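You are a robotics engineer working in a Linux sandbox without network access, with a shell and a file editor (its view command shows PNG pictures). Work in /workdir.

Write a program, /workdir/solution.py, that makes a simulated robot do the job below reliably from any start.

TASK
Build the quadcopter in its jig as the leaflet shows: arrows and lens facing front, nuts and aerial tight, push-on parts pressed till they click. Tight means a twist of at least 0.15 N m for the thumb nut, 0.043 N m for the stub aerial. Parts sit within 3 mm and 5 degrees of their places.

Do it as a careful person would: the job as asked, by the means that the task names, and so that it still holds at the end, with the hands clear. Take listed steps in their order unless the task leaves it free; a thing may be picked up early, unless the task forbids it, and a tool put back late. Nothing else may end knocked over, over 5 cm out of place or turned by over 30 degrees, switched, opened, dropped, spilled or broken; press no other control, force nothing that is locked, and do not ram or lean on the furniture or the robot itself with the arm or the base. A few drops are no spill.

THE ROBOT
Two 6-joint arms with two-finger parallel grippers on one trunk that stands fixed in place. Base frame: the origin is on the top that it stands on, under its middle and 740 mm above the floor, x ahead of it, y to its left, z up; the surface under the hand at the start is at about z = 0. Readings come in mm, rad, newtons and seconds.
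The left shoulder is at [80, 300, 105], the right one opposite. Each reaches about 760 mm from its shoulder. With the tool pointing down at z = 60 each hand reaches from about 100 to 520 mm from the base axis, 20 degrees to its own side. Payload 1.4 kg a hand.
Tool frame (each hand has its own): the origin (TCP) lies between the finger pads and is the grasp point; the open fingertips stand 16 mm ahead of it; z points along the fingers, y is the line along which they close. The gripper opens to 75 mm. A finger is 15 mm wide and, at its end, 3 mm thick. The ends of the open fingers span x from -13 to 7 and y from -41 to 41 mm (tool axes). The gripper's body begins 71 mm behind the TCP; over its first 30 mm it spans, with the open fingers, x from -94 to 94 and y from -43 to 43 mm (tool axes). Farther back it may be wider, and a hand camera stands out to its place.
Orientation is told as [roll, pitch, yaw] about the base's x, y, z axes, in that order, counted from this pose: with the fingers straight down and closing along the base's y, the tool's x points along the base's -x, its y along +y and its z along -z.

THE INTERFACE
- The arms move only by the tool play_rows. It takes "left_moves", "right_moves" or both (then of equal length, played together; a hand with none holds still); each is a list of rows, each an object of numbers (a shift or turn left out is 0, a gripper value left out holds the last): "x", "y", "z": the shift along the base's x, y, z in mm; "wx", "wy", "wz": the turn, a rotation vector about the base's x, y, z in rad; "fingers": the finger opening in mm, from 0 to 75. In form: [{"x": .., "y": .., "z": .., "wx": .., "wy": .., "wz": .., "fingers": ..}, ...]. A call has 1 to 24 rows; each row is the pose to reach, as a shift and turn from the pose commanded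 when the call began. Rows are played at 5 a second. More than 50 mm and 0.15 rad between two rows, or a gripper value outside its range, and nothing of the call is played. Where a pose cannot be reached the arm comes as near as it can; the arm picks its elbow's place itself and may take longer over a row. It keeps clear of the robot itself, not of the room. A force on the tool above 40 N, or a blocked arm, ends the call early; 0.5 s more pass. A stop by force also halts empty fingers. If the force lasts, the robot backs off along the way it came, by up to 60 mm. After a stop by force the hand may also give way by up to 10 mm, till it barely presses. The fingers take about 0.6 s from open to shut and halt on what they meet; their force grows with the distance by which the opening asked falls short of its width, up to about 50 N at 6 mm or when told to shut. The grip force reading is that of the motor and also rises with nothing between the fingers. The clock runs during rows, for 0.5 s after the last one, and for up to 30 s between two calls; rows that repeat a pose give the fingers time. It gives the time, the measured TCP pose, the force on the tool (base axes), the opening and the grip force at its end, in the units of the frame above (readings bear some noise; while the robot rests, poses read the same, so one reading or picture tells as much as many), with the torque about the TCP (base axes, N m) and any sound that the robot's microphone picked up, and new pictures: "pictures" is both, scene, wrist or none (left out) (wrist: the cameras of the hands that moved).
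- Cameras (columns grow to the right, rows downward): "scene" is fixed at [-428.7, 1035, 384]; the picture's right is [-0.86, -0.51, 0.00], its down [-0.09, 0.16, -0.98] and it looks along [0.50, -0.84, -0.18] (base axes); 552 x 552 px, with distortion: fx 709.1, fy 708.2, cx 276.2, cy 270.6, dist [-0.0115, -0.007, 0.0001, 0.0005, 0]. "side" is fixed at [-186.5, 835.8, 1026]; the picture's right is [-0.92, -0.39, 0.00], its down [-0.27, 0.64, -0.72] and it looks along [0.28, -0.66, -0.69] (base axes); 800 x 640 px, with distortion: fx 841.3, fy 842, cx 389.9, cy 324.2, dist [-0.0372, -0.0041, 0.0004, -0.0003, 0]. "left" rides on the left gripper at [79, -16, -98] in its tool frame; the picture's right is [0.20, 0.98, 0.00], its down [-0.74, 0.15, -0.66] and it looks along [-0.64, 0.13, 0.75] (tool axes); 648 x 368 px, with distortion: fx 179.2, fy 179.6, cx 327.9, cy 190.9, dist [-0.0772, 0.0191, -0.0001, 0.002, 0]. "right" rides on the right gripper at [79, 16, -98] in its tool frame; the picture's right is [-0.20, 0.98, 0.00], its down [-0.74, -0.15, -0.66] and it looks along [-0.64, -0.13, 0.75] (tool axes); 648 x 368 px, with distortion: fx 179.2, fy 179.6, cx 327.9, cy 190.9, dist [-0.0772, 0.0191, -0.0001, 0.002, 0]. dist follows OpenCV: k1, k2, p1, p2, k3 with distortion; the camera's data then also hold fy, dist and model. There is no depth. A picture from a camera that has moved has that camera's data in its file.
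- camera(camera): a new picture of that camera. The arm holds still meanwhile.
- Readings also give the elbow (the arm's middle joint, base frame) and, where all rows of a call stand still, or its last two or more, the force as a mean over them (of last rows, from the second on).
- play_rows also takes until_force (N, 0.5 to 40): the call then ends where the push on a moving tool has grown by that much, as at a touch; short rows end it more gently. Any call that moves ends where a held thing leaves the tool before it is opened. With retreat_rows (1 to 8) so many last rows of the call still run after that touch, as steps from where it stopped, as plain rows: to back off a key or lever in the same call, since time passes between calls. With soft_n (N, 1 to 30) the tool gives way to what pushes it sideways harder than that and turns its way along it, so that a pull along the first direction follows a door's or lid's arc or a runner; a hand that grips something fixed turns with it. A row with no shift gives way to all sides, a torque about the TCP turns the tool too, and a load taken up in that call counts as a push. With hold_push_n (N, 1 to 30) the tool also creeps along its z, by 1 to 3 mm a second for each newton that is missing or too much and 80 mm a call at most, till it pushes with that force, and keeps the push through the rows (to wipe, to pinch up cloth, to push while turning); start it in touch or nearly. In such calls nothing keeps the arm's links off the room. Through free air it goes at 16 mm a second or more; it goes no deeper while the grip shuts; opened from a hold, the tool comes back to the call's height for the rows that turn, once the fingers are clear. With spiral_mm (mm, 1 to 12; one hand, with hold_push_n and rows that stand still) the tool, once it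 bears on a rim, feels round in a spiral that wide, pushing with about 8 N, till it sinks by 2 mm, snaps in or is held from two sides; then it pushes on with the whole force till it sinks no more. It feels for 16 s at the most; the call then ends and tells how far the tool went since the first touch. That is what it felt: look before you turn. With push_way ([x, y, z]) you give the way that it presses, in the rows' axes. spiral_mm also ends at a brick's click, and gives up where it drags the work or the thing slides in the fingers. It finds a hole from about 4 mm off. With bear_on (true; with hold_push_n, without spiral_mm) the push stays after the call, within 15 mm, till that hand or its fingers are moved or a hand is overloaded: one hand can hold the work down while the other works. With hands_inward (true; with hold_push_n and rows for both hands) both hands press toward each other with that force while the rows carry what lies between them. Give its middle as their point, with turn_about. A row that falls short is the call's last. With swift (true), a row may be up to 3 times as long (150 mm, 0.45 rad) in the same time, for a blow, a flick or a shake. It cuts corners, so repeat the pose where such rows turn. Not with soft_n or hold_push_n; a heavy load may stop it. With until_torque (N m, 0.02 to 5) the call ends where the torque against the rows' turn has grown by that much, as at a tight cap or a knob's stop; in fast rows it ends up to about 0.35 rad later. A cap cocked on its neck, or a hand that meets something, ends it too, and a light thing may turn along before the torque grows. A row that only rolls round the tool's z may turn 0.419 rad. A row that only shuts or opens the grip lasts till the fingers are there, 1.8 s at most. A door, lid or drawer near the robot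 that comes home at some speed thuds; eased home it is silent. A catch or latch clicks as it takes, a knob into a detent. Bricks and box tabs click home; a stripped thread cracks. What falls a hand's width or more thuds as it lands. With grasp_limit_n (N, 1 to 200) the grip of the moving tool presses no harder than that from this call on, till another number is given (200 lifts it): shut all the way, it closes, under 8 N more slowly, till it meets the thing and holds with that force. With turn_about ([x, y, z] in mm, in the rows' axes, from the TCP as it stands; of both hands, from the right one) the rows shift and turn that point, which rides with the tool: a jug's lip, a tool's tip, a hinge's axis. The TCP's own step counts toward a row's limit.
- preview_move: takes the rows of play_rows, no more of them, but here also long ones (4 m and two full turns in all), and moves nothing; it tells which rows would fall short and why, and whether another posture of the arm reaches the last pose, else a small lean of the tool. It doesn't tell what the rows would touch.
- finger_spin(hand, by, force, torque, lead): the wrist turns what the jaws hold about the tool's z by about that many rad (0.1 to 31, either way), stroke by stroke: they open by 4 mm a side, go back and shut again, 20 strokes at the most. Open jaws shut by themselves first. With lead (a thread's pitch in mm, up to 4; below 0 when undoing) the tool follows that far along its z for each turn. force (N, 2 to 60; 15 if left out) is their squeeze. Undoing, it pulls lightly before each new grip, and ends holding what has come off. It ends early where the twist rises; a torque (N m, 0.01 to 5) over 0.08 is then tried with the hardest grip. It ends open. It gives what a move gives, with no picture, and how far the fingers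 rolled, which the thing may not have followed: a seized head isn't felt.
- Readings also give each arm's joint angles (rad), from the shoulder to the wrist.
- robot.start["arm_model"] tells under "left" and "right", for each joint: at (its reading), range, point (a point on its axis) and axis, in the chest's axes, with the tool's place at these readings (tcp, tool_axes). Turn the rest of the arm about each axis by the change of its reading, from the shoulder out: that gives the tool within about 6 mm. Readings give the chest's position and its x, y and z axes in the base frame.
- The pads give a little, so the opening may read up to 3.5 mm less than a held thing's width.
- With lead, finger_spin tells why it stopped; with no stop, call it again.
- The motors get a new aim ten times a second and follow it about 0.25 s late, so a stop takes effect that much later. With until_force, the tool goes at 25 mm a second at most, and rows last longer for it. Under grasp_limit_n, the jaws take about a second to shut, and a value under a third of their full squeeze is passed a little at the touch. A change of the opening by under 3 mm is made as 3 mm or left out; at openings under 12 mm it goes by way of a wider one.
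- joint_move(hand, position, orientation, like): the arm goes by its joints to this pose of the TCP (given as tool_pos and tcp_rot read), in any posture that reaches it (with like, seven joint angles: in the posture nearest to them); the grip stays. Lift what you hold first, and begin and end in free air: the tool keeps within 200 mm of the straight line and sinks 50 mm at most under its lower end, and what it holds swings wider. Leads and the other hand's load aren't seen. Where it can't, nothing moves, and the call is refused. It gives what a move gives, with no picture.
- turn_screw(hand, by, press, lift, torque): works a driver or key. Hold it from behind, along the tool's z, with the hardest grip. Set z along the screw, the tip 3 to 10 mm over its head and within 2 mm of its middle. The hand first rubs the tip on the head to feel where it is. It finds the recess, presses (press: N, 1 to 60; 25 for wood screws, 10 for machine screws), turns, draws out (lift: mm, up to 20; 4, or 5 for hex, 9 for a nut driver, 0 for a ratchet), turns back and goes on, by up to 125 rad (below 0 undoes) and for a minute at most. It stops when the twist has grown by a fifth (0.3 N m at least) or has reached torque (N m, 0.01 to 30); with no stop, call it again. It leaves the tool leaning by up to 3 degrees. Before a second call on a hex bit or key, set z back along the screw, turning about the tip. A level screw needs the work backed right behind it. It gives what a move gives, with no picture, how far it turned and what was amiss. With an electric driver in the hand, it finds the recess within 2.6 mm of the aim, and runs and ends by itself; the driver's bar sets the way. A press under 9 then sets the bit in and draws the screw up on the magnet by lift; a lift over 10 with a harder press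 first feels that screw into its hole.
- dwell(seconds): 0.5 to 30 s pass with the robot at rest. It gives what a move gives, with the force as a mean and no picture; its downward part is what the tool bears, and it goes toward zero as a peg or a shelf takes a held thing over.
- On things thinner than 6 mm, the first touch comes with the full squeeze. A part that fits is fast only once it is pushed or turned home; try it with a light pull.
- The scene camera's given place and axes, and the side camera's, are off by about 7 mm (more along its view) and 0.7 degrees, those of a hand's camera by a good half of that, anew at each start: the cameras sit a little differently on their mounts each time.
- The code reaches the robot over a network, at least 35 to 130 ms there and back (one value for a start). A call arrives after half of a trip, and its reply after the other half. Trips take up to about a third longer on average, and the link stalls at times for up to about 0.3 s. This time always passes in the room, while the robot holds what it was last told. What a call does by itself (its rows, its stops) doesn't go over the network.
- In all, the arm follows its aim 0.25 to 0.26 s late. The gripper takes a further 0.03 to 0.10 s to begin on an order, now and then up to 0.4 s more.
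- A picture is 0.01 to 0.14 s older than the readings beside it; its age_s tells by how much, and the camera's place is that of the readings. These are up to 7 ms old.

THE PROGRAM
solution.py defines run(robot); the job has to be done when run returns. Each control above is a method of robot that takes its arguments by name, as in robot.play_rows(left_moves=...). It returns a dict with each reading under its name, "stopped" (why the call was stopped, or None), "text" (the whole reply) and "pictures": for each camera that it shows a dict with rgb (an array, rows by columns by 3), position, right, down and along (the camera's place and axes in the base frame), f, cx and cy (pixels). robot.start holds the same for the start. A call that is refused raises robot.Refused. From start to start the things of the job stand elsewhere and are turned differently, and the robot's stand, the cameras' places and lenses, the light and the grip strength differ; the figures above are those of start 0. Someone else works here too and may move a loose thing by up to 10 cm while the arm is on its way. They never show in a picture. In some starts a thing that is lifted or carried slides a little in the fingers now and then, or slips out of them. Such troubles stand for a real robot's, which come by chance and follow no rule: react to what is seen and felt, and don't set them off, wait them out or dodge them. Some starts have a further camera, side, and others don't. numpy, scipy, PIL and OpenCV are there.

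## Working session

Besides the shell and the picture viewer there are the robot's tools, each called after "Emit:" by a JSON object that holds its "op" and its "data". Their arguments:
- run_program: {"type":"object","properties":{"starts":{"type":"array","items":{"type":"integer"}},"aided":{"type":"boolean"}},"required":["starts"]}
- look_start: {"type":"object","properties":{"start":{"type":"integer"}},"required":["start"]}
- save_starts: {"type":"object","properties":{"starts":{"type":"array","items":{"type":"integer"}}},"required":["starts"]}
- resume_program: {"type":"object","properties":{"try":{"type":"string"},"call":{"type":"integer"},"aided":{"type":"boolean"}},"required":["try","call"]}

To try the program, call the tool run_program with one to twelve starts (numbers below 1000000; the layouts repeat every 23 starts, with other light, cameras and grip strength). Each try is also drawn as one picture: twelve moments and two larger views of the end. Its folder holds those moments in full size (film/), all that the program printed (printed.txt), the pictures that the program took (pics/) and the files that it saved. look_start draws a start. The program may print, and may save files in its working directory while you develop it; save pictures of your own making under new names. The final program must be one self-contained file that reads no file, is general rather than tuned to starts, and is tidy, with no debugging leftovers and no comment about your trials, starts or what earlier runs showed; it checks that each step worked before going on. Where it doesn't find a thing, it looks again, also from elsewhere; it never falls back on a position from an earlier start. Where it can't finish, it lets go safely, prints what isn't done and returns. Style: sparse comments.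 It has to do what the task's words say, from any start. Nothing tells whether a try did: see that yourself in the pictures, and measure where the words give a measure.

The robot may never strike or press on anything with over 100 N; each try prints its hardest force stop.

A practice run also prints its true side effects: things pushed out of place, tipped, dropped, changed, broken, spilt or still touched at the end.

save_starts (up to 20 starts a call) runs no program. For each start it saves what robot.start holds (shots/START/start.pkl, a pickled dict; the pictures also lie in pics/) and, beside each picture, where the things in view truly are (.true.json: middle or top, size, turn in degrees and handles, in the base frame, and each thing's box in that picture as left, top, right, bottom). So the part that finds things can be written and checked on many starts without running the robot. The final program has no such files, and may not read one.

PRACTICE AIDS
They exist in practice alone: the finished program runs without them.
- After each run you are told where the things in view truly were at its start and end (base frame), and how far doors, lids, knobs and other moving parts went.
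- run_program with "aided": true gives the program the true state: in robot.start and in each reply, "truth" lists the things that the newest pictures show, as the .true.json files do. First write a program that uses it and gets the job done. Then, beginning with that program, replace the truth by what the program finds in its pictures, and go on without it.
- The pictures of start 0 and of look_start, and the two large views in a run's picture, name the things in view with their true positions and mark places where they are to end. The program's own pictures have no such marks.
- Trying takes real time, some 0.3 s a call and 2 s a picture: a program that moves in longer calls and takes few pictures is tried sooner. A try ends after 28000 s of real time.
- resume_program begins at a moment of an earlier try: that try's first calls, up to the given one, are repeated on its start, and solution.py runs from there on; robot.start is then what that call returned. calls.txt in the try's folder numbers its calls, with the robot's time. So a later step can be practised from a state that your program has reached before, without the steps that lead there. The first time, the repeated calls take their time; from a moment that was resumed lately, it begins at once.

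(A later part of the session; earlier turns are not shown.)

```bash
cd /workdir && cat src/h_cell.py
```

```text
# ---------------------------------------------------------------- the workplace

GAZES = np.array([rz(a) @ ry(-p) @ rx(s) @ DOWN for a in np.arange(24) * PI / 12
                  for p in (-0.35, -0.15, 0, 0.15, 0.3, 0.45, 0.65) for s in (-0.4, -0.2, 0, 0.2, 0.4)])
PARKED = np.array([0, -0.25, 1.8, 1.35, PI / 2, 0])
RAISED = np.array([0, 0.1, 1.2, 1.35, PI / 2, 0])
RETREATS = [(20, 0, 0), (45, 0, 0), (30, 25, 0), (55, 45, 0), (100, 0, 0), (90, 70, 0), (160, 40, 0)] + [
    (up, back, turn * PI / 4) for up, back in ((25, 30), (8, 35), (50, 70)) for turn in (4, 2, -2, 1, -1, 3, -3, 0)]
LIFTS = np.array([(0, -lift, bend, 0, 0, 0) for lift, bend in ((0.06, 0), (0.15, 0.05), (0.3, 0.15), (0.1, -0.15))])
SIGHT = unit(np.array([0, -0.42, 1]))
FLOOR_GRID = grid((-60, -720), (860, 680), 4)
LEAFLET_BEHIND_JIG, LEAFLET_DEPTH, LEAFLET_WIDTH = 152, 230, 420


def best_run(gains, places):
    """The ends of the stretch with the largest sum, and that sum."""
    total = np.r_[0, gains.cumsum()]
    end = (total - np.minimum.accumulate(total)).argmax()
    start = total[:end + 1].argmin()
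    edges = np.r_[places - 2, places[-1] + 2]
    return edges[start], edges[end], total[end] - total[start]


class Cell:
    """The two arms, what they have found, and their ways through it."""

    def __init__(self, robot):
        self.cal = Calibration()
        self.hands = [Hand(robot, side, self.cal) for side in SIDES]
        self.jig, self.parts, self.views, self.surveyed = None, [], [], False
        self.table, self.table_turn = np.array([[-20., -425.], [735., 340.]]), 0.0
        self.leaflet, self.measured = (455, -330, 330), False
        self.lay_ground()

    def other(self, hand):
        return self.hands[1 - self.hands.index(hand)]

    def off_table(self, points):
        """Distances beyond the table's front, right, back and left edges."""
        local = points[..., :2] @ rz(self.table_turn)[:2, :2]
        return np.concatenate([self.table[0] - local, local - self.table[1]], -1)

    def lay_ground(self):
        """The heights of all that never moves. Walls stand at the back and right, other work lies on the left."""
        x, y = Heights.cells()
        cos, sin = np.float32([np.cos(self.table_turn), np.sin(self.table_turn)])
        u, v, ground = x * cos + y * sin, y * cos - x * sin, np.zeros(Heights.SHAPE, np.int16)
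        (front, right), (back, left) = self.table
        self.top = (u > front) & (u < back) & (v > right) & (v < left)
        wall, (foot, low, high) = 15 * self.measured, self.leaflet
        other_work = np.where(v > left + 110, 300 if self.measured else 70, 70)
        for part in self.parts:
            if part.state == 'loose' and self.off_table(part.middle())[3] > -15:
                away = np.hypot(x - part.middle()[0], y - part.middle()[1]) - part.kind.radius
                other_work = np.select([away < 22, away < 110], [0, np.minimum(other_work // 2, 75)], other_work)
        blocks = [(v > left + 20, other_work), ((u > back + wall) | (v < right - wall) | (np.hypot(np.maximum(x, 0), y) < 28), 900),
                  ((v > low - 4) & (v < high + 4), np.clip((u - foot) * 1.6 + 6, 0, 265))]
        blocks += [(np.hypot(x, y) < r, height) for r, height in ((40, 112), (51, 72), (57, 52))]
        for side in SIDES:
            a, b, _ = np.float32(apply(self.cal.foot(side), SHOULDER[side]))
            blocks += [(np.hypot(x - a, y - b) < 46, 170),
                       ((abs(x - a + 7) < 43) & (abs(y - b) < 106), np.clip(72 - 0.6 * abs(y - b), 0, 60))]
        for where, height in blocks:
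            np.maximum(ground, where * np.int16(10 * height), out=ground)
        self.ground = Heights(ground)
        self.remap()

    def heights_without(self, part, to_come=()):
        return Heights(self.ground.map, [apply(b.T, s.points) for b in [*self.standing(part), *to_come] for s in b.model.solids])

    def remap(self):
        """Until the parts are known, anything may stand on the table."""
        self.heights = self.heights_without(None) if self.surveyed else Heights(np.maximum(self.ground.map, 620))

    def room(self, hand, q, extra=10):
        frames = hand.frames(q)
        load = None if hand.load is None else apply(self.cal.mount(hand.side) @ hand.grip, hand.load.kind.skin)
        return np.min([self.heights.room(hand.side, frames, hand.gap, extra, load), apart(frames, self.other(hand).frames()) + 5,
                       off_itself(hand.side, q, hand.gap) + 6 - max(extra, 8)], 0)

    def clear_way(self, hand, a, b, extra=10, least=6):
        return self.room(hand, np.linspace(a, b, int(abs(b - a).max() / 0.025) + 3), extra).min() > least

    def retreats(self, hand, q):
        """Postures above or beside this one: with the tool kept as it is where that can be, or lifted from the shoulder."""
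        T = hand.tool(q)
        inward = unit((SHOULDER[hand.side] - T[:3, 3]) * [1, 1, 0])
        found = hand.readings(np.array([shifted(T, up * UP + rz(turn) @ inward * back) for up, back, turn in RETREATS]))
        found = np.r_[found[np.isfinite(found).all(1)], q + LIFTS]
        return hand.within_range(found[np.argsort(hand.slack(found) < 0.02, kind='stable')])

    def ways_out(self, hand, q):
        """This posture, and roomy ones near it to which the way from it is clear."""
        extra = 1 if self.room(hand, q, 1) > -3 else -5
        least, ways = min(4, self.room(hand, q, extra) - 1), [q]
        for way in self.retreats(hand, q):
            if len(ways) < 7 and self.room(hand, way) > 6 and self.clear_way(hand, q, way, extra, least):
                ways.append(way)
        return ways

    def work_free(self, hand):
        """Moves a hand that has no clear way out to where it has more room."""
        found = self.retreats(hand, hand.q)
        ways = np.array([np.linspace(hand.q, way, 9)[1:] for way in found])
        hand.sweep(found[(np.minimum(self.room(hand, ways, -5), 5).sum(1) + np.minimum(self.room(hand, found), 10)).argmax()], 15)

    def route(self, hand, q, start=None):
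        if hand.slack(q) < -0.02:
            return None
        starts, ends = self.ways_out(hand, hand.q if start is None else start), self.ways_out(hand, q)
        for i, j in sorted(itertools.product(range(len(starts)), range(len(ends))), key=sum):
            if self.clear_way(hand, starts[i], ends[j]):
                return [starts[i]] * (i > 0) + [ends[j]] + [q] * (j > 0)
        for via in [PARKED, *(np.where(np.arange(6) % 5, raised, share * starts[0] + (1 - share) * q)
                              for raised in (PARKED, RAISED) for share in (0.5, 0, 1, 0.25, 0.75))]:
            i = next((i for i, way in enumerate(starts) if self.clear_way(hand, way, via)), None)
            j = next((j for j, way in enumerate(ends) if i is not None and self.clear_way(hand, via, way)), None)
            if j is not None:
                return [starts[i]] * (i > 0) + [via, ends[j]] + [q] * (j > 0)
        return None

    def hand_out(self):
        return max(self.hands, key=lambda hand: abs(hand.q - PARKED).max())

    def park(self, hand):
        if abs(hand.q - PARKED).max() > 0.15:
            self.travel(hand, PARKED, False)

    def travel(self, hand, q, make_way=True):
        if make_way:
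            self.park(self.other(hand))
        way = self.route(hand, q)
        if way is None and self.route(hand, PARKED) is None:
            self.work_free(hand)
            way = self.route(hand, q)
        if way is None:
            raise Fault(f'the {hand.side} arm has no free way')
        for step in way:
            hand.sweep(step)

    # ------------------------------------------------------------ looking

    def viewpoints(self, hand, target, distances):
        """Postures that look at a point, with how slanted the view is and the distance."""
        mount = self.cal.mount(hand.side)
        ray = mount[:3, :3] @ SIGHT
        T = np.array([pose(target - R @ (mount[:3, 3] + d * ray), R) for R in GAZES for d in distances])
        q, slant = hand.readings(T), np.arccos(-T[:, 2, :3] @ ray)
        good = np.flatnonzero((hand.slack(q) > 0.1) & (q[:, 2] < 2.5) & (slant < 1.0))
        good = good[self.room(hand, q[good], 16) > 18] if len(good) else good
        return q[good], slant[good], np.tile(distances, len(GAZES))[good]

    def look_from(self, hand, postures, cost):
        """A picture from the cheapest of the postures that the arm can get to."""
        for k in np.argsort(cost)[:6]:
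            if self.route(hand, postures[k]):
                with contextlib.suppress(Fault):
                    self.travel(hand, postures[k])
                    return self.look(hand)
        return None

    def look_at(self, hand, target, distance=250, slant=0.0):
        self.park(self.other(hand))
        q, slants, distances = self.viewpoints(hand, target, distance * np.array([0.85, 1, 1.15, 1.35]))
        return self.look_from(hand, q, 1.5 * (slants - slant) ** 2 + abs(distances - distance) / 150
                              + 0.1 * abs(q - hand.q).max(1, initial=0))

    def look(self, hand):
        view = hand.picture()
        self.place_view(view)
        self.tone(hand, view)
        return view

    def place_view(self, view):
        mount = self.cal.mount(view.side)
        view.T = self.cal.tool(view.side, view.q, view.lag) @ mount
        view.riders = [(gripper_model(round(view.gap)), inv(mount))]

    def on_table(self, spots, margin=12, beyond=0):
        """beyond is how much of the bench that joins the table on the left counts as well."""
        off = self.off_table(spots)
        next_door = (off[..., :3].max(-1) < 0) & (off[..., 3] > 0) & (off[..., 3] < beyond)
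        return next_door | (off.max(-1) < margin) & (self.ground.above(spots * [1, 1, 0], 0) > -10)

    def tone(self, hand, view):
        """Evens out a picture's colours and marks where loose parts could show."""
        pixels = grid((1.5, 1.5), view.size, 4)
        shape, spots = pixels.shape[:2], view.on_plane(pixels, 0)
        unhidden = view.trace(view.with_riders([]), view.rays(pixels))[0] < 0
        free = unhidden & self.on_table(spots, 3)
        likely = free | unhidden & self.on_table(view.on_plane(pixels, 30), beyond=130)
        view.free = cv2.resize(np.uint8(likely.reshape(shape)), tuple(view.size), interpolation=cv2.INTER_NEAREST) > 0
        if self.measured:
            view.brink = (*rz(self.table_turn)[:2, 1], self.table[1, 1])
        if self.jig:
            free &= abs(apply(inv(self.jig.T), spots)[:, :2]).max(1) > 99
        free = free.reshape(shape)
        small = reduced(view, shape)[free]
        if len(small) > 300:
            blueness = tones(small) @ [0, -1, 1]
            hand.table_colours.append(np.median(small[blueness > np.percentile(blueness, 85) - 0.1], 0))
        even_out(view, free, np.median(hand.table_colours or [TABLE], 0))

    def measure_table(self):
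        """Finds the table's edges and the leaflet's foot from where the pictures show bare table."""
        spots = np.concatenate([FLOOR_GRID, 0 * FLOOR_GRID[..., :1]], -1)
        votes = 0
        for view in self.views:
            self.place_view(view)
            local = apply(inv(view.T), spots)
            uv = view.pixels(local)
            tone = view.sample(uv, 'tones') - tones(TABLE)
            votes += ((norm(tone[..., 1:]) < 0.055) & (abs(tone[..., 0]) < 0.55) & view.inside(uv, 2)
                      & (view.sample(uv, 'burnt') == 0) & (local[..., 2] > 0.35 * norm(local)) & (norm(local) < 750))
        us, vs, best = FLOOR_GRID[0, :, 0], FLOOR_GRID[:, 0, 1], None
        for turn in np.arange(-6, 6.1, 0.5) * DEG:
            cells = np.float32((FLOOR_GRID @ rz(-turn)[:2, :2] - FLOOR_GRID[0, 0]) / 4)
            bare = cv2.remap(np.float32(votes >= 2), cells, None, cv2.INTER_LINEAR)
            right, left, across = best_run(bare[:, (us > 120) & (us < 480)].mean(1) - 0.3, vs)
            _, back, along = best_run(bare[(vs > right) & (vs < left)].mean(0) - 0.2, us)
            if best is None or across + along > best[0]:
                best = across + along, turn, bare, right, left, back
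        _, self.table_turn, bare, right, left, back = best
        u, v = self.jig.T[:2, 3] @ rz(self.table_turn)[:2, :2]
        foot = best_run(np.where(us > u + 104, 0.5 - bare[abs(vs - v) < 130].mean(0), -1), us)[0]
        foot = min(foot, u + LEAFLET_BEHIND_JIG)
        strip = 0.35 - bare[:, (us > foot + 6) & (us < foot + 50)].mean(1)
        low, high, _ = best_run(np.where(abs(vs - v) < 300, strip, -1), vs)
        self.leaflet = foot, min(low, high - LEAFLET_WIDTH), max(high, low + LEAFLET_WIDTH)
        self.table, self.measured = np.array([[-20, right], [min(back, foot + LEAFLET_DEPTH), left]]), True
        self.lay_ground()

    def open_to(self, view, spots):
        """Which spots a view shows from near by and from well above."""
        self.place_view(view)
        rays = spots - view.T[:3, 3]
        passing = spots - np.linspace(0.4, 0.9, 6)[:, None, None] * rays
        return (view.inside(view.project(spots), 20) & (norm(rays) < 350) & (unit(rays)[:, 2] < -0.55)
                & (view.trace(view.with_riders([]), unit(rays))[0] < 0) & (self.ground.above(passing, 0).min(0) > 0))

    def survey(self, views, times):
        """Adds views until every spot within reach has been seen so many times."""
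        spots = grid(self.table[0] + [90, 30], self.table[1] + [-30, 50], 30).reshape(-1, 2)
        spots = np.c_[spots, np.zeros(len(spots))] @ rz(-self.table_turn)
        spots = spots[self.on_table(spots, 0, 50) & (abs(spots - self.jig.T[:3, 3]).max(1) > 105)]
        seen = sum((self.open_to(view, spots) for view in views), np.zeros(len(spots)))
        for hand, sign in zip(self.hands, (1, -1)):
            own = (sign * spots[:, 1] > 0) & (norm(spots - SHOULDER[hand.side]) < 680)
            for _ in range(7):
                wanting = spots[own & (seen < times)]
                if len(wanting) < 3:
                    break
                around = norm(wanting[:, None] - wanting) < 120
                target = wanting[around.sum(1).argmax()]
                own &= norm(spots - target) > 45
                view = self.look_at(hand, target)
                if view:
                    views.append(view)
                    seen += self.open_to(view, spots)

    def sight_jig(self, view):
        """Finds the jig in a view and learns the arm's errors from it."""
        seen = None
        if self.jig and any(s[0] == view.side for s in self.cal.sightings):
            seen = Body(self.jig.model, self.jig.T, spread_of(8, 3))
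            fit([view], [seen], (6, 4, 3, 2), coarse=12)
        if seen is None or seen.support < 0.58:
            seen = find_jig(view)
        if seen is None or seen.support < 0.5 or seen.extent < 450:
            return False
        if self.jig is None:
            self.jig = Body(JIG.model, resting(JIG, 0, seen.T[:2, 3], heading(seen.T)))
            self.jig.anchor = self.jig.T, spread_of((100, 100, 0.01), (0.01, 0.01, 30))
        self.cal.add(view, self.jig, seen.T, 4 * seen.doubt + spread_of(0.35, 0.1))
        self.cal.solve(3)
        return True

    def calibrate(self, hand):
        """Looks at the jig from postures that differ as much as can be."""
        self.park(self.other(hand))
        been, sighted = [], 0
        for _ in range(16):
            centre = self.jig.T[:3, 3] if self.jig else np.array([360., 0, 0])
            q, slant, _ = self.viewpoints(hand, centre + 15 * UP, np.array([205, 250, 310] if sighted > 1 else [260, 300]))
            novelty = np.min([norm((q - b) * [1.5, 2, 2, 1.5, 1.5, 0.7]) for b in been], 0) if been else 0
            view = self.look_from(hand, q, (0.8 if sighted > 1 else 3) * slant ** 2 - novelty)
            been.append(hand.q)
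            if view is not None:
                hand.find_mount(view)
                self.place_view(view)
                self.views.append(view)
                sighted += self.sight_jig(view)
            if sighted >= 7:
                return
        raise Fault(f'the {hand.side} camera has not found the jig')

    # ------------------------------------------------------------ finding the parts

    def standing(self, but=None):
        return [self.jig] + [part for part in self.parts if part.state != 'held' and part is not but]

    def missing(self, kind):
        return kind.count - sum(part.kind is kind for part in self.parts)

    def second_looks(self, part, views):
        """The part as the nearest views that take it in have it."""
        near = [(norm(part.middle() - view.T[:3, 3]), k) for k, view in enumerate(views)
                if view.inside(view.project(part.middle()), 12)]
        looks = []
        for distance, k in sorted(near):
            if distance < 430 and (len(looks) < 4 or sum(seen.looks_right() for _, seen in looks) < 3):
                seen = refit(views[k], part, self.standing(part), 6, 4)
                looks += [(views[k], seen)] * int(seen.shown > 0.75)
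        return looks

    def find_parts(self, views, anyhow=False):
        """Adds the missing parts that the views show; with anyhow also those that have tipped or lie off the table."""
        keys = list(dict.fromkeys(kind.key for kind in KINDS if self.missing(kind)))
        patches = [{key: blots(view, key, view.free) for key in keys} for view in views]
        beyond = 115 if anyhow else 20
        for key in keys:
            kinds = [kind for kind in KINDS if kind.key == key]
            seeds = [(view.on_plane(middle, 10)[0], view, middle, area)
                     for view, found in zip(views, patches) for middle, area in found[key]]
            seeds.sort(key=lambda seed: norm(seed[0] - seed[1].T[:3, 3]) + 500 * (self.off_table(seed[0])[3] > 12))
            tried = []
            for at, view, middle, area in seeds:
                patch = view.rays(middle + grid((-2, -2), (3, 3), 2))
                if (not any(map(self.missing, kinds)) or norm(at - view.T[:3, 3]) > 480 or self.off_table(at)[3] > beyond + 20
                        or sum(norm(at - t) < 15 for t in tried) > 3 or (view.trace(self.standing(), patch)[0] >= 0).any()):
                    continue
                part = explain(view, middle, area, kinds, self.standing(), anyhow)
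                tried += [at] * (part is not None)
                if part and self.missing(part.kind) and part.looks_right() and self.on_table(part.middle(), beyond=beyond):
                    looks = [(v, seen) for v, seen in self.second_looks(part, views) if v is not view]
                    if sum(seen.looks_right() for _, seen in looks) >= min(0.3 * len(looks), 2):
                        self.parts.append(part)
                        self.learn_from(part, [(view, part)] + looks)

    def learn_from(self, part, looks):
        """Uses the lines of sight to a loose part to learn the arms' errors away from the jig."""
        part.mark = Body(part.model, part.T)
        part.mark.anchor = part.T, spread_of((50, 50, 0.2), (0.1, 0.1, 40))
        for view, seen in looks:
            if seen.looks_right():
                ray = unit(seen.T[:3, 3] - view.T[:3, 3])
                doubt = spread_of(0.9, 20)
                doubt[:3, :3] += 12 ** 2 * np.outer(ray, ray)
                self.cal.add(view, part.mark, seen.T, doubt)

    def take_stock(self):
        """Learns the arms' errors, the table and the parts."""
        for hand in self.hands:
            self.park(hand)
        for hand in self.hands:
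            self.calibrate(hand)
            self.park(hand)
            self.views.append(self.look(hand))
        for times in (2, 4, 6):
            self.measure_table()
            self.survey(self.views, times)
            self.measure_table()
            for view in self.views:
                self.tone(self.hands[SIDES.index(view.side)], view)
            self.find_parts(self.views, anyhow=times > 4)
            self.cal.solve(3)
            for part in self.parts:
                part.T = laid_flat(part.kind, part.rest, pose(part.mark.T[:3, 3], part.T[:3, :3]))
            if not any(map(self.missing, KINDS)):
                break
        self.jig.anchor = self.jig.T, spread_of(0.01, 0.01)
        dump_views(self.views)  # DEV
        self.surveyed, self.views = True, []
        self.lay_ground()

    def review(self, view, around, within=200):
        """Checks the loose parts near a point against a view, and looks for those that have gone."""
        gone = []
        for part in self.parts:
            if part.state == 'loose' and norm(part.middle() - around) < within and norm(part.middle() - view.T[:3, 3]) < 330:
                seen = refit(view, part, self.standing(part), 4, 5)
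                if seen.looks_right():
                    part.T = seen.T if norm(part.middle() - around) < 20 else part.T
                elif seen.shown > 0.8 and seen.is_gone():
                    note('gone', view, seen, part.kind.name)
                    gone.append(part)
        if gone:
            self.find_again(gone, [view])
        return not gone

    def find_again(self, gone, views, *kinds):
        self.parts = [part for part in self.parts if part not in gone]
        self.find_parts(views, anyhow=True)
        self.search([*kinds, *(part.kind for part in gone)], [part.middle() for part in gone], views)

    def search(self, kinds, near=(), views=()):
        """Looks for missing parts, first near some points and then all over the table."""
        self.surveyed, views = False, list(views)
        self.remap()
        for point, (distance, slant), hand in itertools.product(near, ((280, 0), (230, 0.55)), self.hands):
            if any(map(self.missing, kinds)) and not hand.load:
                views += filter(None, [self.look_at(hand, point, distance, slant)])
                self.find_parts(views, anyhow=True)
        for times in (1, 3):
            if any(map(self.missing, kinds)):
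                self.survey(views, times)
                self.find_parts(views, anyhow=True)
        self.surveyed = True
        self.lay_ground()
```

```bash
cd /workdir && cat src/j_goals.py src/k_handle.py src/i_plan.py
```

```text
# ---------------------------------------------------------------- the leaflet

def seat(x, y, z, turn=0.0):
    return pose((x, y, DECK + z), rz(turn))


# host is the step whose part carries this one; None stands for the base plate.
Step = collections.namedtuple('Step', 'kind seat host', defaults=[None])
ARM_SEATS = [seat(79.9 * a, 79.9 * b, 0, np.arctan2(b, a)) for a, b in CORNERS]
STEPS = ([Step(ARM, T) for T in ARM_SEATS] + [Step(BOARD, seat(0, 0, 5.3))]
         + [Step(NUT, seat(STUD * a, STUD * b, 7.8)) for a, b in CORNERS]
         + [Step(CONTROLLER, seat(0, 0, 18.5), 4), Step(DOME, seat(0, 0, 7.8), 4), Step(BATTERY, seat(68.8, 0, 0)),
            Step(NOSE, seat(-62.7, 0, 0)), Step(PUCK, seat(0, MAST, 0)), Step(AERIAL, seat(0, -MAST, 6.4))]
         + [Step(TEAL_PROP if k % 2 else ORANGE_PROP, T @ pose(20.8 * UP), k) for k, T in enumerate(ARM_SEATS)])
CLAMPED, BOLTED = 6, 9
# How high over its seat a part first meets what guides it.
ENTRY = {ARM: 20.8, BOARD: 15.5, NUT: 13, CONTROLLER: 5.6, DOME: 20.1, BATTERY: 7.9, NOSE: 5.2, PUCK: 10, AERIAL: 5.8,
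         TEAL_PROP: 7, ORANGE_PROP: 7}


# ---------------------------------------------------------------- taking and leaving parts

class Handler:
    """Takes parts from the table and puts them down on it."""

    def __init__(self, cell):
        self.cell = cell

    def tool_for(self, hand, T, bias=np.eye(4)):
        """The tool pose that has the held part at T; bias corrects the hand's own reckoning."""
        return inv(bias) @ T @ inv(self.cell.cal.mount(hand.side) @ hand.grip)

    def held_at(self, hand, bias=np.eye(4)):
        return bias @ hand.camera() @ hand.grip

    def descend(self, hand, tool):
        """Brings the open fingers down round a part; where they are to reach the table, till they touch it."""
        for height, stride in ((6, 10), (0, 3)):
            T = shifted(tool, height * UP)
            hand.line(T, stride)
            for tries_left in (2, 1, 0):
                hand.settle(T, 1.0 if height else 0.8, 2)
                if norm(gap_between(hand.tool(), T)[:3]) < 3:
                    break
                if hand.force[2] > 5 or not tries_left:
                    note('blocked', gap_between(hand.tool(), tool), hand, said(hand))
                    raise Fault(f'the {hand.side} hand has met something')
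        if apply(tool, finger_points(FINGER_TIP, hand.gap))[:, 2].min() < 1.5 and hand.force[2] < 2.5:
            hand.line(shifted(tool, -1.3 * UP), 2)

    def as_gripped(self, hand, T, hold):
        """The pose of a part once the fingers have centred it, and whether they have also squared it."""
        tool, point = hand.tool(), apply(T, hold.point)
        y, square = tool[:3, 1], hold.faces is not None and hand.gap < hold.faces[1] + 0.5
        axis = T[:3, :3] @ hold.faces[0] if square else y if hold.faces else unit(y - T[:3, 2] * (T[:3, 2] @ y))
        turn = np.cross(axis * np.sign(axis @ y), y)
        return pose(point + y * ((tool[:3, 3] - point) @ y), rot(unit(turn) * np.arcsin(norm(turn)))) @ pose(-point) @ T, square

    def take(self, part, leg, fussy=True):
        cell, hand, hold = self.cell, leg.hand, leg.hold
        view = cell.look_at(hand, part.middle(), 200)
        part.T = leg.source
        if view and not cell.review(view, part.middle()):
            raise Moved('something has been moved')
        hand.fingers(opening(hold, True))
        cell.travel(hand, hand.readings(shifted(part.T @ leg.grasp, HOVER * UP)))
        view = cell.look(hand)
        seen = refit(view, part, cell.standing(part), 4, 6)
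        note('hover', view, seen, gap_between(seen.T, part.T), hand)
        if seen.is_gone() or fussy and not seen.seems_there():
            cell.find_again([part], [view])
            raise Moved(f'the {part.kind.name} is not where it was')
        part.T = seen.T if seen.support > 0.3 else part.T
        self.descend(hand, part.T @ leg.grasp)
        hand.fingers(0)
        if not (5 if hold.penalty else hold.width - 4.5) < hand.gap < hold.width + 2:
            raise Fault(f'the fingers have shut on {hand.gap:.0f} mm, which is not the {part.kind.name}')
        T, square = self.as_gripped(hand, part.T, hold)
        view = cell.look(hand)
        seen = refit(view, Part(part.kind, T), cell.standing(part), 3, 3, 0.35 if square else 4)
        note('closed', view, seen, gap_between(seen.T, T), hand, gap_between(part.T @ leg.grasp, hand.tool()))
        hand.grip = inv(view.T) @ (seen.T if seen.support > 0.25 else T)
        hand.load, hand.hold, hand.held_gap, part.state = part, hold, hand.gap, 'held'
        if hold.penalty:
            self.check_grip(hand, view, cell.standing())
        cell.remap()
        hand.rise(HOVER)

    def check_grip(self, hand, view, scene):
        """Finds the held part anew, and tells how far it has slid in the fingers."""
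        kind, axes, was = hand.load.kind, (view.T @ inv(self.cell.cal.mount(hand.side)))[:3, :3], view.T @ hand.grip
        scene, tries = backdrop(scene, was[:3, 3], 220), []
        pivot = (view.T @ inv(self.cell.cal.mount(hand.side)) @ [0, 0, FINGER_END - 5, 1])[:3]
        for swing, wide in [(0, 0), (0, 1), (-0.15, 1), (0.15, 1), (-0.35, 1), (0.35, 1)]:
            seen = Part(kind, pose(pivot, rot(swing * axes[:, 1])) @ pose(-pivot) @ was)
            seen.spread = spread_of((3, 1, 3), (3, 8, 5), axes) if wide else spread_of((0.4, 0.3, 0.4), 0.4, axes)
            fit([view], [seen, *scene], (5, 3, 2, 1.5) if wide else (2, 1.5), 8 * wide)
            judge(view, seen, scene)
            tries.append((seen.support + 0.5 * seen.match - 0.12 * wide - 0.15 * abs(swing), seen))
            if wide and tries[0][0] > max(tries[1][0], 0.35):
                break
        seen = max(tries, key=lambda t: t[0])[1]
        slid = norm(apply(seen.T, kind.model.corners) - apply(was, kind.model.corners)).max() * (seen is not tries[0][1])
        note('held', view, seen, gap_between(seen.T, was), np.round([t[0] for t in tries], 2), 'slid %.1f' % slid)
        hand.grip = inv(view.T) @ seen.T if slid else hand.grip
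        return slid

    def leave(self, hand, T, rest, state):
        part, hand.load = hand.load, None
        part.T, part.rest, part.state = T, rest, state
        self.cell.remap()

    def let_go(self, hand, gap, T, rest, state):
        self.leave(hand, T, rest, state)
        hand.fingers(gap)
        hand.rise(HOVER)

    def put_down(self, leg, goal):
        cell, hand, part = self.cell, leg.hand, leg.hand.load
        for _ in range(2):
            grasp = inv(cell.cal.mount(hand.side) @ hand.grip)
            if leg.last or norm(gap_between(grasp, leg.grasp)[3:]) > 5 * DEG:
                leg = Planner(cell, part, goal).way_down(leg, grasp)
            cell.travel(hand, hand.readings(shifted(self.tool_for(hand, leg.target), HOVER * UP)))
            if self.check_grip(hand, cell.look(hand), cell.standing()) < 3:
                break
        tool = self.tool_for(hand, leg.target)
        hand.line(shifted(tool, 4 * UP))
        hand.settle(shifted(tool, 4 * UP), 1.0, 2)
        hand.line(shifted(tool, -2 * UP), 2)
        note('down', gap_between(hand.tool(), tool), hand)
        self.let_go(hand, opening(leg.hold, False), laid_flat(part.kind, leg.rest, leg.target), leg.rest, 'loose')
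        view = cell.look(hand)
        seen = refit(view, part, cell.standing(part), 3, 5)
        note('left', view, seen, gap_between(seen.T, part.T))
        if seen.seems_there():
            part.T = seen.T
            cell.remap()
        elif seen.is_gone():
            cell.find_again([part], [view])

    def back_off(self, hand):
        """Leaves the hand a little higher than it was, and open unless it holds a part."""
        part = hand.load
        if part and hand.gap < hand.held_gap - 6:
            hand.load, part.T, part.state = None, pose(hand.tool()[:3, 3] * [1, 1, 0]), 'loose'
            self.cell.find_again([part], [self.cell.look(hand)])
        elif self.cell.room(hand, hand.q) < 6:
            hand.relax()
            if not part:
                hand.fingers(min(hand.gap + 10, 75))
            hand.rise(HOVER)


# ---------------------------------------------------------------- planning grasps

# The fingers close along axis on point, reach depth past it and stay floor above the table. A hold with a
# penalty only serves for carrying. What is held is either round about the part's z, and may then be taken from
# any side, or has faces: their normal and how far they are apart.
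Hold = collections.namedtuple('Hold', 'point axis width depth floor penalty any_side faces', defaults=[0, False, None])
Leg = collections.namedtuple('Leg', 'cost hand hold grasp source target rest last')
ALONG_X, ALONG_Y, ALONG_Z = (1, 0, 0), (0, 1, 0), (0, 0, 1)


def by_faces(point, axis, width, depth, floor, penalty=0):
    return Hold(point, axis, width, depth, floor, penalty, faces=(axis, width))


HOLDS = {ARM: [by_faces((x, 0, 4.2), ALONG_Y, 16.2, 4, 0.3, 0.3 * (x != -70)) for x in (-70, -83, -50, -28)]
         + [Hold((0, 0, 15), ALONG_Y, 23.4, 8, 5.5, 0.1, True)],
         BOARD: [by_faces((0, 0, 10.5), axis, 27, 7, 4) for axis in (ALONG_X, ALONG_Y)],
         NUT: [Hold((0, 0, 14.3), ALONG_Y, 25, 7, 5, 0, True)],
         CONTROLLER: [by_faces((0, 0, 6.5), axis, 32, 6, 1.2) for axis in (ALONG_X, ALONG_Y)],
         DOME: [Hold((0, 0, 20), ALONG_Y, 55, 10, 8, 0, True)],
         BATTERY: [by_faces((0, 0, 18), ALONG_X, 29, 7, 10), by_faces((0, 0, 18), ALONG_Y, 56, 7, 10)]
         + [by_faces((0, y, 18), ALONG_X, 29, 7, 4, 0.3) for y in (-18, 18)],
         NOSE: [by_faces((0, 0, 15), ALONG_Y, 21.9, 7, 7.5), by_faces((-3.5, 0, 16), ALONG_X, 27, 7, 4, 0.3)],
         PUCK: [Hold((0, 0, 28.5), ALONG_Y, 25.8, 7, 10, 0, True), Hold((0, 0, 7), ALONG_Y, 17.3, 6, 3, 0.3),
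                by_faces((0, 0, 17), ALONG_Z, 35, 6, 3, 0.5)],
         AERIAL: [Hold((0, 0, 36), ALONG_Y, 12.7, 11, 10, 0, True), Hold((0, 0, 18), ALONG_Y, 13.5, 6, 3, 0.3)],
         TEAL_PROP: [Hold((0, 0, 10), ALONG_Y, 12, 6, 4), Hold((0, 0, 10), ALONG_Y, 12, 6, 1, 0.2),
                     Hold((0, 0, 11.5), ALONG_Y, 12, 4, 7.2, 0.3, True)]}
HOLDS[ORANGE_PROP] = HOLDS[TEAL_PROP]
SCREWED = (NUT, AERIAL)
HOVER, FINGER_END, REGRASP_COST = 22, 15.8, 4
LAST_RESORTS = sorted(itertools.product((0, 3, 7, 14), (0, 0.15, -0.15, 0.3, -0.3, 0.5, -0.5)), key=lambda way: way[0] + 35 * abs(way[1]))


def opening(hold, taking):
    return min(hold.width + (14 if taking and not hold.penalty else 9), 75)


@functools.cache
def holds(kind, rest, rough):
    """The proper holds, or the rough ones, which may also be askew."""
    if not rough:
        return [hold for hold in HOLDS[kind] if not hold.penalty]
    R, found = kind.rests[rest][:3, :3], []
    for hold in HOLDS[kind]:
        any_way = hold.any_side and abs(R[2, 2]) > 0.9
        turns = (0,) if any_way and not kind.fold else range(0, 180, 15) if any_way else (0, -14, 14, -28, 28, -42, 42)
        for turn, cant in itertools.product(np.array(turns) * DEG, (0, -0.25, 0.25)):
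            axis, askew = rz(turn) @ R @ hold.axis, 0 if any_way else abs(turn)
            found.append(hold._replace(axis=tuple(unit(axis + cant * UP) @ R), floor=min(hold.floor, 7.2),
                                       width=hold.width / np.cos(askew) + 14 * np.tan(askew) + 12 * abs(cant),
                                       penalty=0.1 + hold.penalty + 4 * askew + 8 * abs(cant)))
    return found


@functools.lru_cache(1)
def alone(kind, rest):
    return Heights(0, [apply(kind.rests[rest], s.points) for s in kind.model.solids])


@functools.cache
def grasps(kind, rest, hold):
    """Tool poses in the part's frame by which it can be taken from the table."""
    T, found = kind.rests[rest], []
    point, axis = apply(T, hold.point), T[:3, :3] @ hold.axis
    tilts = np.arange(-54, 55, 6) if hold.penalty else np.arange(-36, 37, 9) if rest == 0 else np.r_[-48:-31:2, -14, 0, 14, 32:49:2]
    for y, tilt in itertools.product((axis, -axis) if abs(axis[2]) < 0.3 else (), tilts * DEG):
        z = unit(y * y[2] - UP)
        R = np.c_[np.cross(y, z), y, z] @ ry(tilt)
        spare = point[2] - (hold.floor if rest == 0 else 0.7) - 6.2 * abs(np.sin(tilt)) - abs(y[2]) * opening(hold, True) / 2
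        depth = min(hold.depth, spare / -R[2, 2])
        tool = pose(point + (depth - FINGER_END) * R[:, 2], R)
        body = np.vstack([finger_points(FINGER_ROOT, hold.width + 2), finger_points(FINGER_TIP, hold.width + 5), *HAND.values()])
        if depth > 1 and alone(kind, rest).above(apply(tool, body), 0).min() > -0.5:
            found.append(inv(T) @ tool)
    return np.array(found).reshape(-1, 4, 4)


def twins(kind, T):
    """The poses in which a part looks as it does at T."""
    n = kind.fold or (24 if abs(T[2, 2]) > 0.9 else 1)
    return np.array([T @ pose(R=rz(2 * PI * k / n)) for k in range(n)])


class Planner:
    """Finds the cheapest way to bring a part to its goal, if need be by putting it down and taking it anew.

    places are the poses in which a leg can end, first those at the goal, and to_go what is left to pay from each.
    """

    def __init__(self, cell, part, goal, to_come=()):
        self.cell, self.part, self.kind = cell, part, part.kind
        self.heights = cell.heights_without(part, to_come)
        self.places = twins(self.kind, goal)
        self.ends = len(self.places)
        self.rests, self.to_go = np.zeros(self.ends, int), np.zeros(self.ends)

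    def costs(self, hand, poses, grasp, gap, lean, hover=HOVER):
        """For each grasp (rows) and pose of the part: how awkward it is to hold it there."""
        tools = poses @ grasp[:, None]
        q, above = hand.readings(tools), hand.readings(pose(hover * UP) @ tools)
        ease = np.minimum(hand.slack(q), hand.slack(above))
        cost, good = np.full(ease.shape, np.inf), ease > 0.035
        if good.any():
            frames = hand.frames(q[good])
            free, snug, roomy = (self.heights.room(hand.side, frames, gap, extra) > -0.2 for extra in (-5, 0, 4))
            own = np.minimum(off_itself(hand.side, q[good], gap), off_itself(hand.side, above[good], gap))
            free &= (apart(frames, self.cell.other(hand).frames(PARKED)) > 8) & (own > -6)
            failures = sum(abs(q[good] - bad).max(1) < 0.2 for bad in hand.failed)
            cost[good] = np.where(free, 0.06 / ease[good] + 1.5 * ~roomy + 15 * ~snug + 6 * failures
                                  + 4 * (own < 9) + 10 * (own < 5) + lean * (1 + tools[good][:, 2, 2]), np.inf)
        return cost

    def onward(self, hand, hold, grasp, rest):
        """The cost of bringing the part, so held, to each of the places."""
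        ends, gap = self.places[:self.ends], opening(hold, False)
        fitting = np.full((len(grasp), self.ends), np.inf)
        if rest == 0 and not hold.penalty:
            fitting = self.costs(hand, ends, grasp, gap + 5 * (self.kind in SCREWED), 30, ENTRY[self.kind] + 8)
            if self.kind in SCREWED:
                ahead, behind = (np.cumprod([np.roll(fitting < 15, way * k, 1) for k in range(16)], 0).sum(0) for way in (1, -1))
                fitting = np.where((np.minimum(ahead, behind) > 1) & (ahead + behind > 5), fitting + 40 / (ahead + behind + 1), np.inf)
        return np.c_[fitting, self.costs(hand, self.places[self.ends:], grasp, gap, 8) + REGRASP_COST]

    def stations(self):
        """Ways to put the part down in free places, spread over where the arms work best."""
        kind, spots = self.kind, grid((110, -420), (440, 421), 12).reshape(-1, 2)
        free = cv2.distanceTransform(np.uint8((self.heights.map < 20) & self.cell.top), cv2.DIST_L2, 3)
        rests = {0, self.part.rest} | {k for k, T in enumerate(kind.rests) if self.part.T[2, 2] < -0.5 and abs(T[2, 2]) < 0.6}
        found = []
        for rest in rests:
            for turn in np.arange(12 // len(twins(kind, kind.rests[rest])) or 1) * PI / 6:
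                outline = cv2.convexHull(np.float32(apply(resting(kind, rest, (0, 0), turn), kind.skin)[:, :2]))[:, 0]
                outline = np.vstack([outline, (outline + np.roll(outline, 1, 0)) / 2, outline / 2])
                room = Heights.lookup(free, spots[:, None] + outline).min(1)
                for wish in (170, 0), (200, 80), (200, -80), (320, 210), (320, -210), (270, 0), (230, 180), (230, -180):
                    merit = np.where(room > 9, np.minimum(room, 45) - 0.3 * norm(spots - wish), -np.inf)
                    if np.isfinite(merit.max()):
                        found.append((rest, twins(kind, resting(kind, rest, spots[merit.argmax()], turn))))
                        room = np.where(norm(spots - spots[merit.argmax()]) < 35, 0, room)
        return found

    def add_stations(self):
        found = self.stations()
        owner = np.repeat(range(len(found)), [len(poses) for _, poses in found])
        spots, rests, moves = np.concatenate([poses for _, poses in found]), np.array([r for r, _ in found])[owner], []
        self.places, self.rests = np.r_[self.places, spots], np.r_[self.rests, rests]
        for hand, rest in itertools.product(self.cell.hands, set(rests)):
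            for hold in holds(self.kind, rest, False):
                grasp = grasps(self.kind, rest, hold)
                if len(grasp):
                    take = self.costs(hand, spots[rests == rest], grasp, opening(hold, True), 8)
                    moves.append((owner[rests == rest], take, self.onward(hand, hold, grasp, rest)))
        left = np.full(len(found), np.inf)
        for _ in range(4):
            self.to_go = np.r_[np.zeros(self.ends), left[owner]]
            for owners, take, onward in moves:
                np.minimum.at(left, owners, (take + (onward + self.to_go).min(1)[:, None]).min(0))

    def best_leg(self, rough=False):
        sources, rest, options, legs = twins(self.kind, self.part.T), self.part.rest, [], []
        for hand, hold in itertools.product(self.cell.hands, holds(self.kind, rest, rough)):
            grasp = grasps(self.kind, rest, hold)
            take = self.costs(hand, sources, grasp, opening(hold, True), 8) + hold.penalty
            able = np.isfinite(take).any(1)
            if able.any():
                options.append((take.min(), hand, hold, grasp[able], take[able]))
        for least, hand, hold, grasp, take in sorted(options, key=lambda option: option[0]):
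            if not rough or len(legs) < 6:
                total = take.min(1)[:, None] + self.onward(hand, hold, grasp, rest) + self.to_go
                g, k = np.unravel_index(total.argmin(), total.shape)
                if np.isfinite(total[g, k]):
                    legs.append(Leg(total[g, k], hand, hold, grasp[g], sources[take[g].argmin()], self.places[k],
                                    self.rests[k], k < self.ends))
        return min(legs, key=lambda leg: leg.cost, default=None)

    def first_leg(self):
        leg = self.best_leg()
        if leg is None or leg.cost > REGRASP_COST + 1.5:
            self.add_stations()
            leg = self.best_leg()
        if leg is None or leg.cost > 20:
            leg = min(filter(None, [leg, self.best_leg(rough=True)]), key=lambda leg: leg.cost, default=None)
        return leg

    def way_down(self, leg, grasp):
        """Where best to put the part down, given how it truly lies in the fingers; if need be it leans or drops a little."""
        self.add_stations()
        for drop, lean in LAST_RESORTS:
            places = self.places[self.ends:] @ pose(R=rot(lean * grasp[:3, 1]))
            places[:, 2, 3] += drop - placed(places, self.kind.model.corners)[..., 2].min(1)
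            total = self.costs(leg.hand, places, grasp[None], opening(leg.hold, False), 8)[0] + np.minimum(self.to_go[self.ends:], 50)
            k = total.argmin()
            if np.isfinite(total[k]):
                return leg._replace(grasp=grasp, target=places[k], rest=self.rests[self.ends + k], last=False)
        raise Fault(f'there is no place to put the {self.kind.name} down')
```

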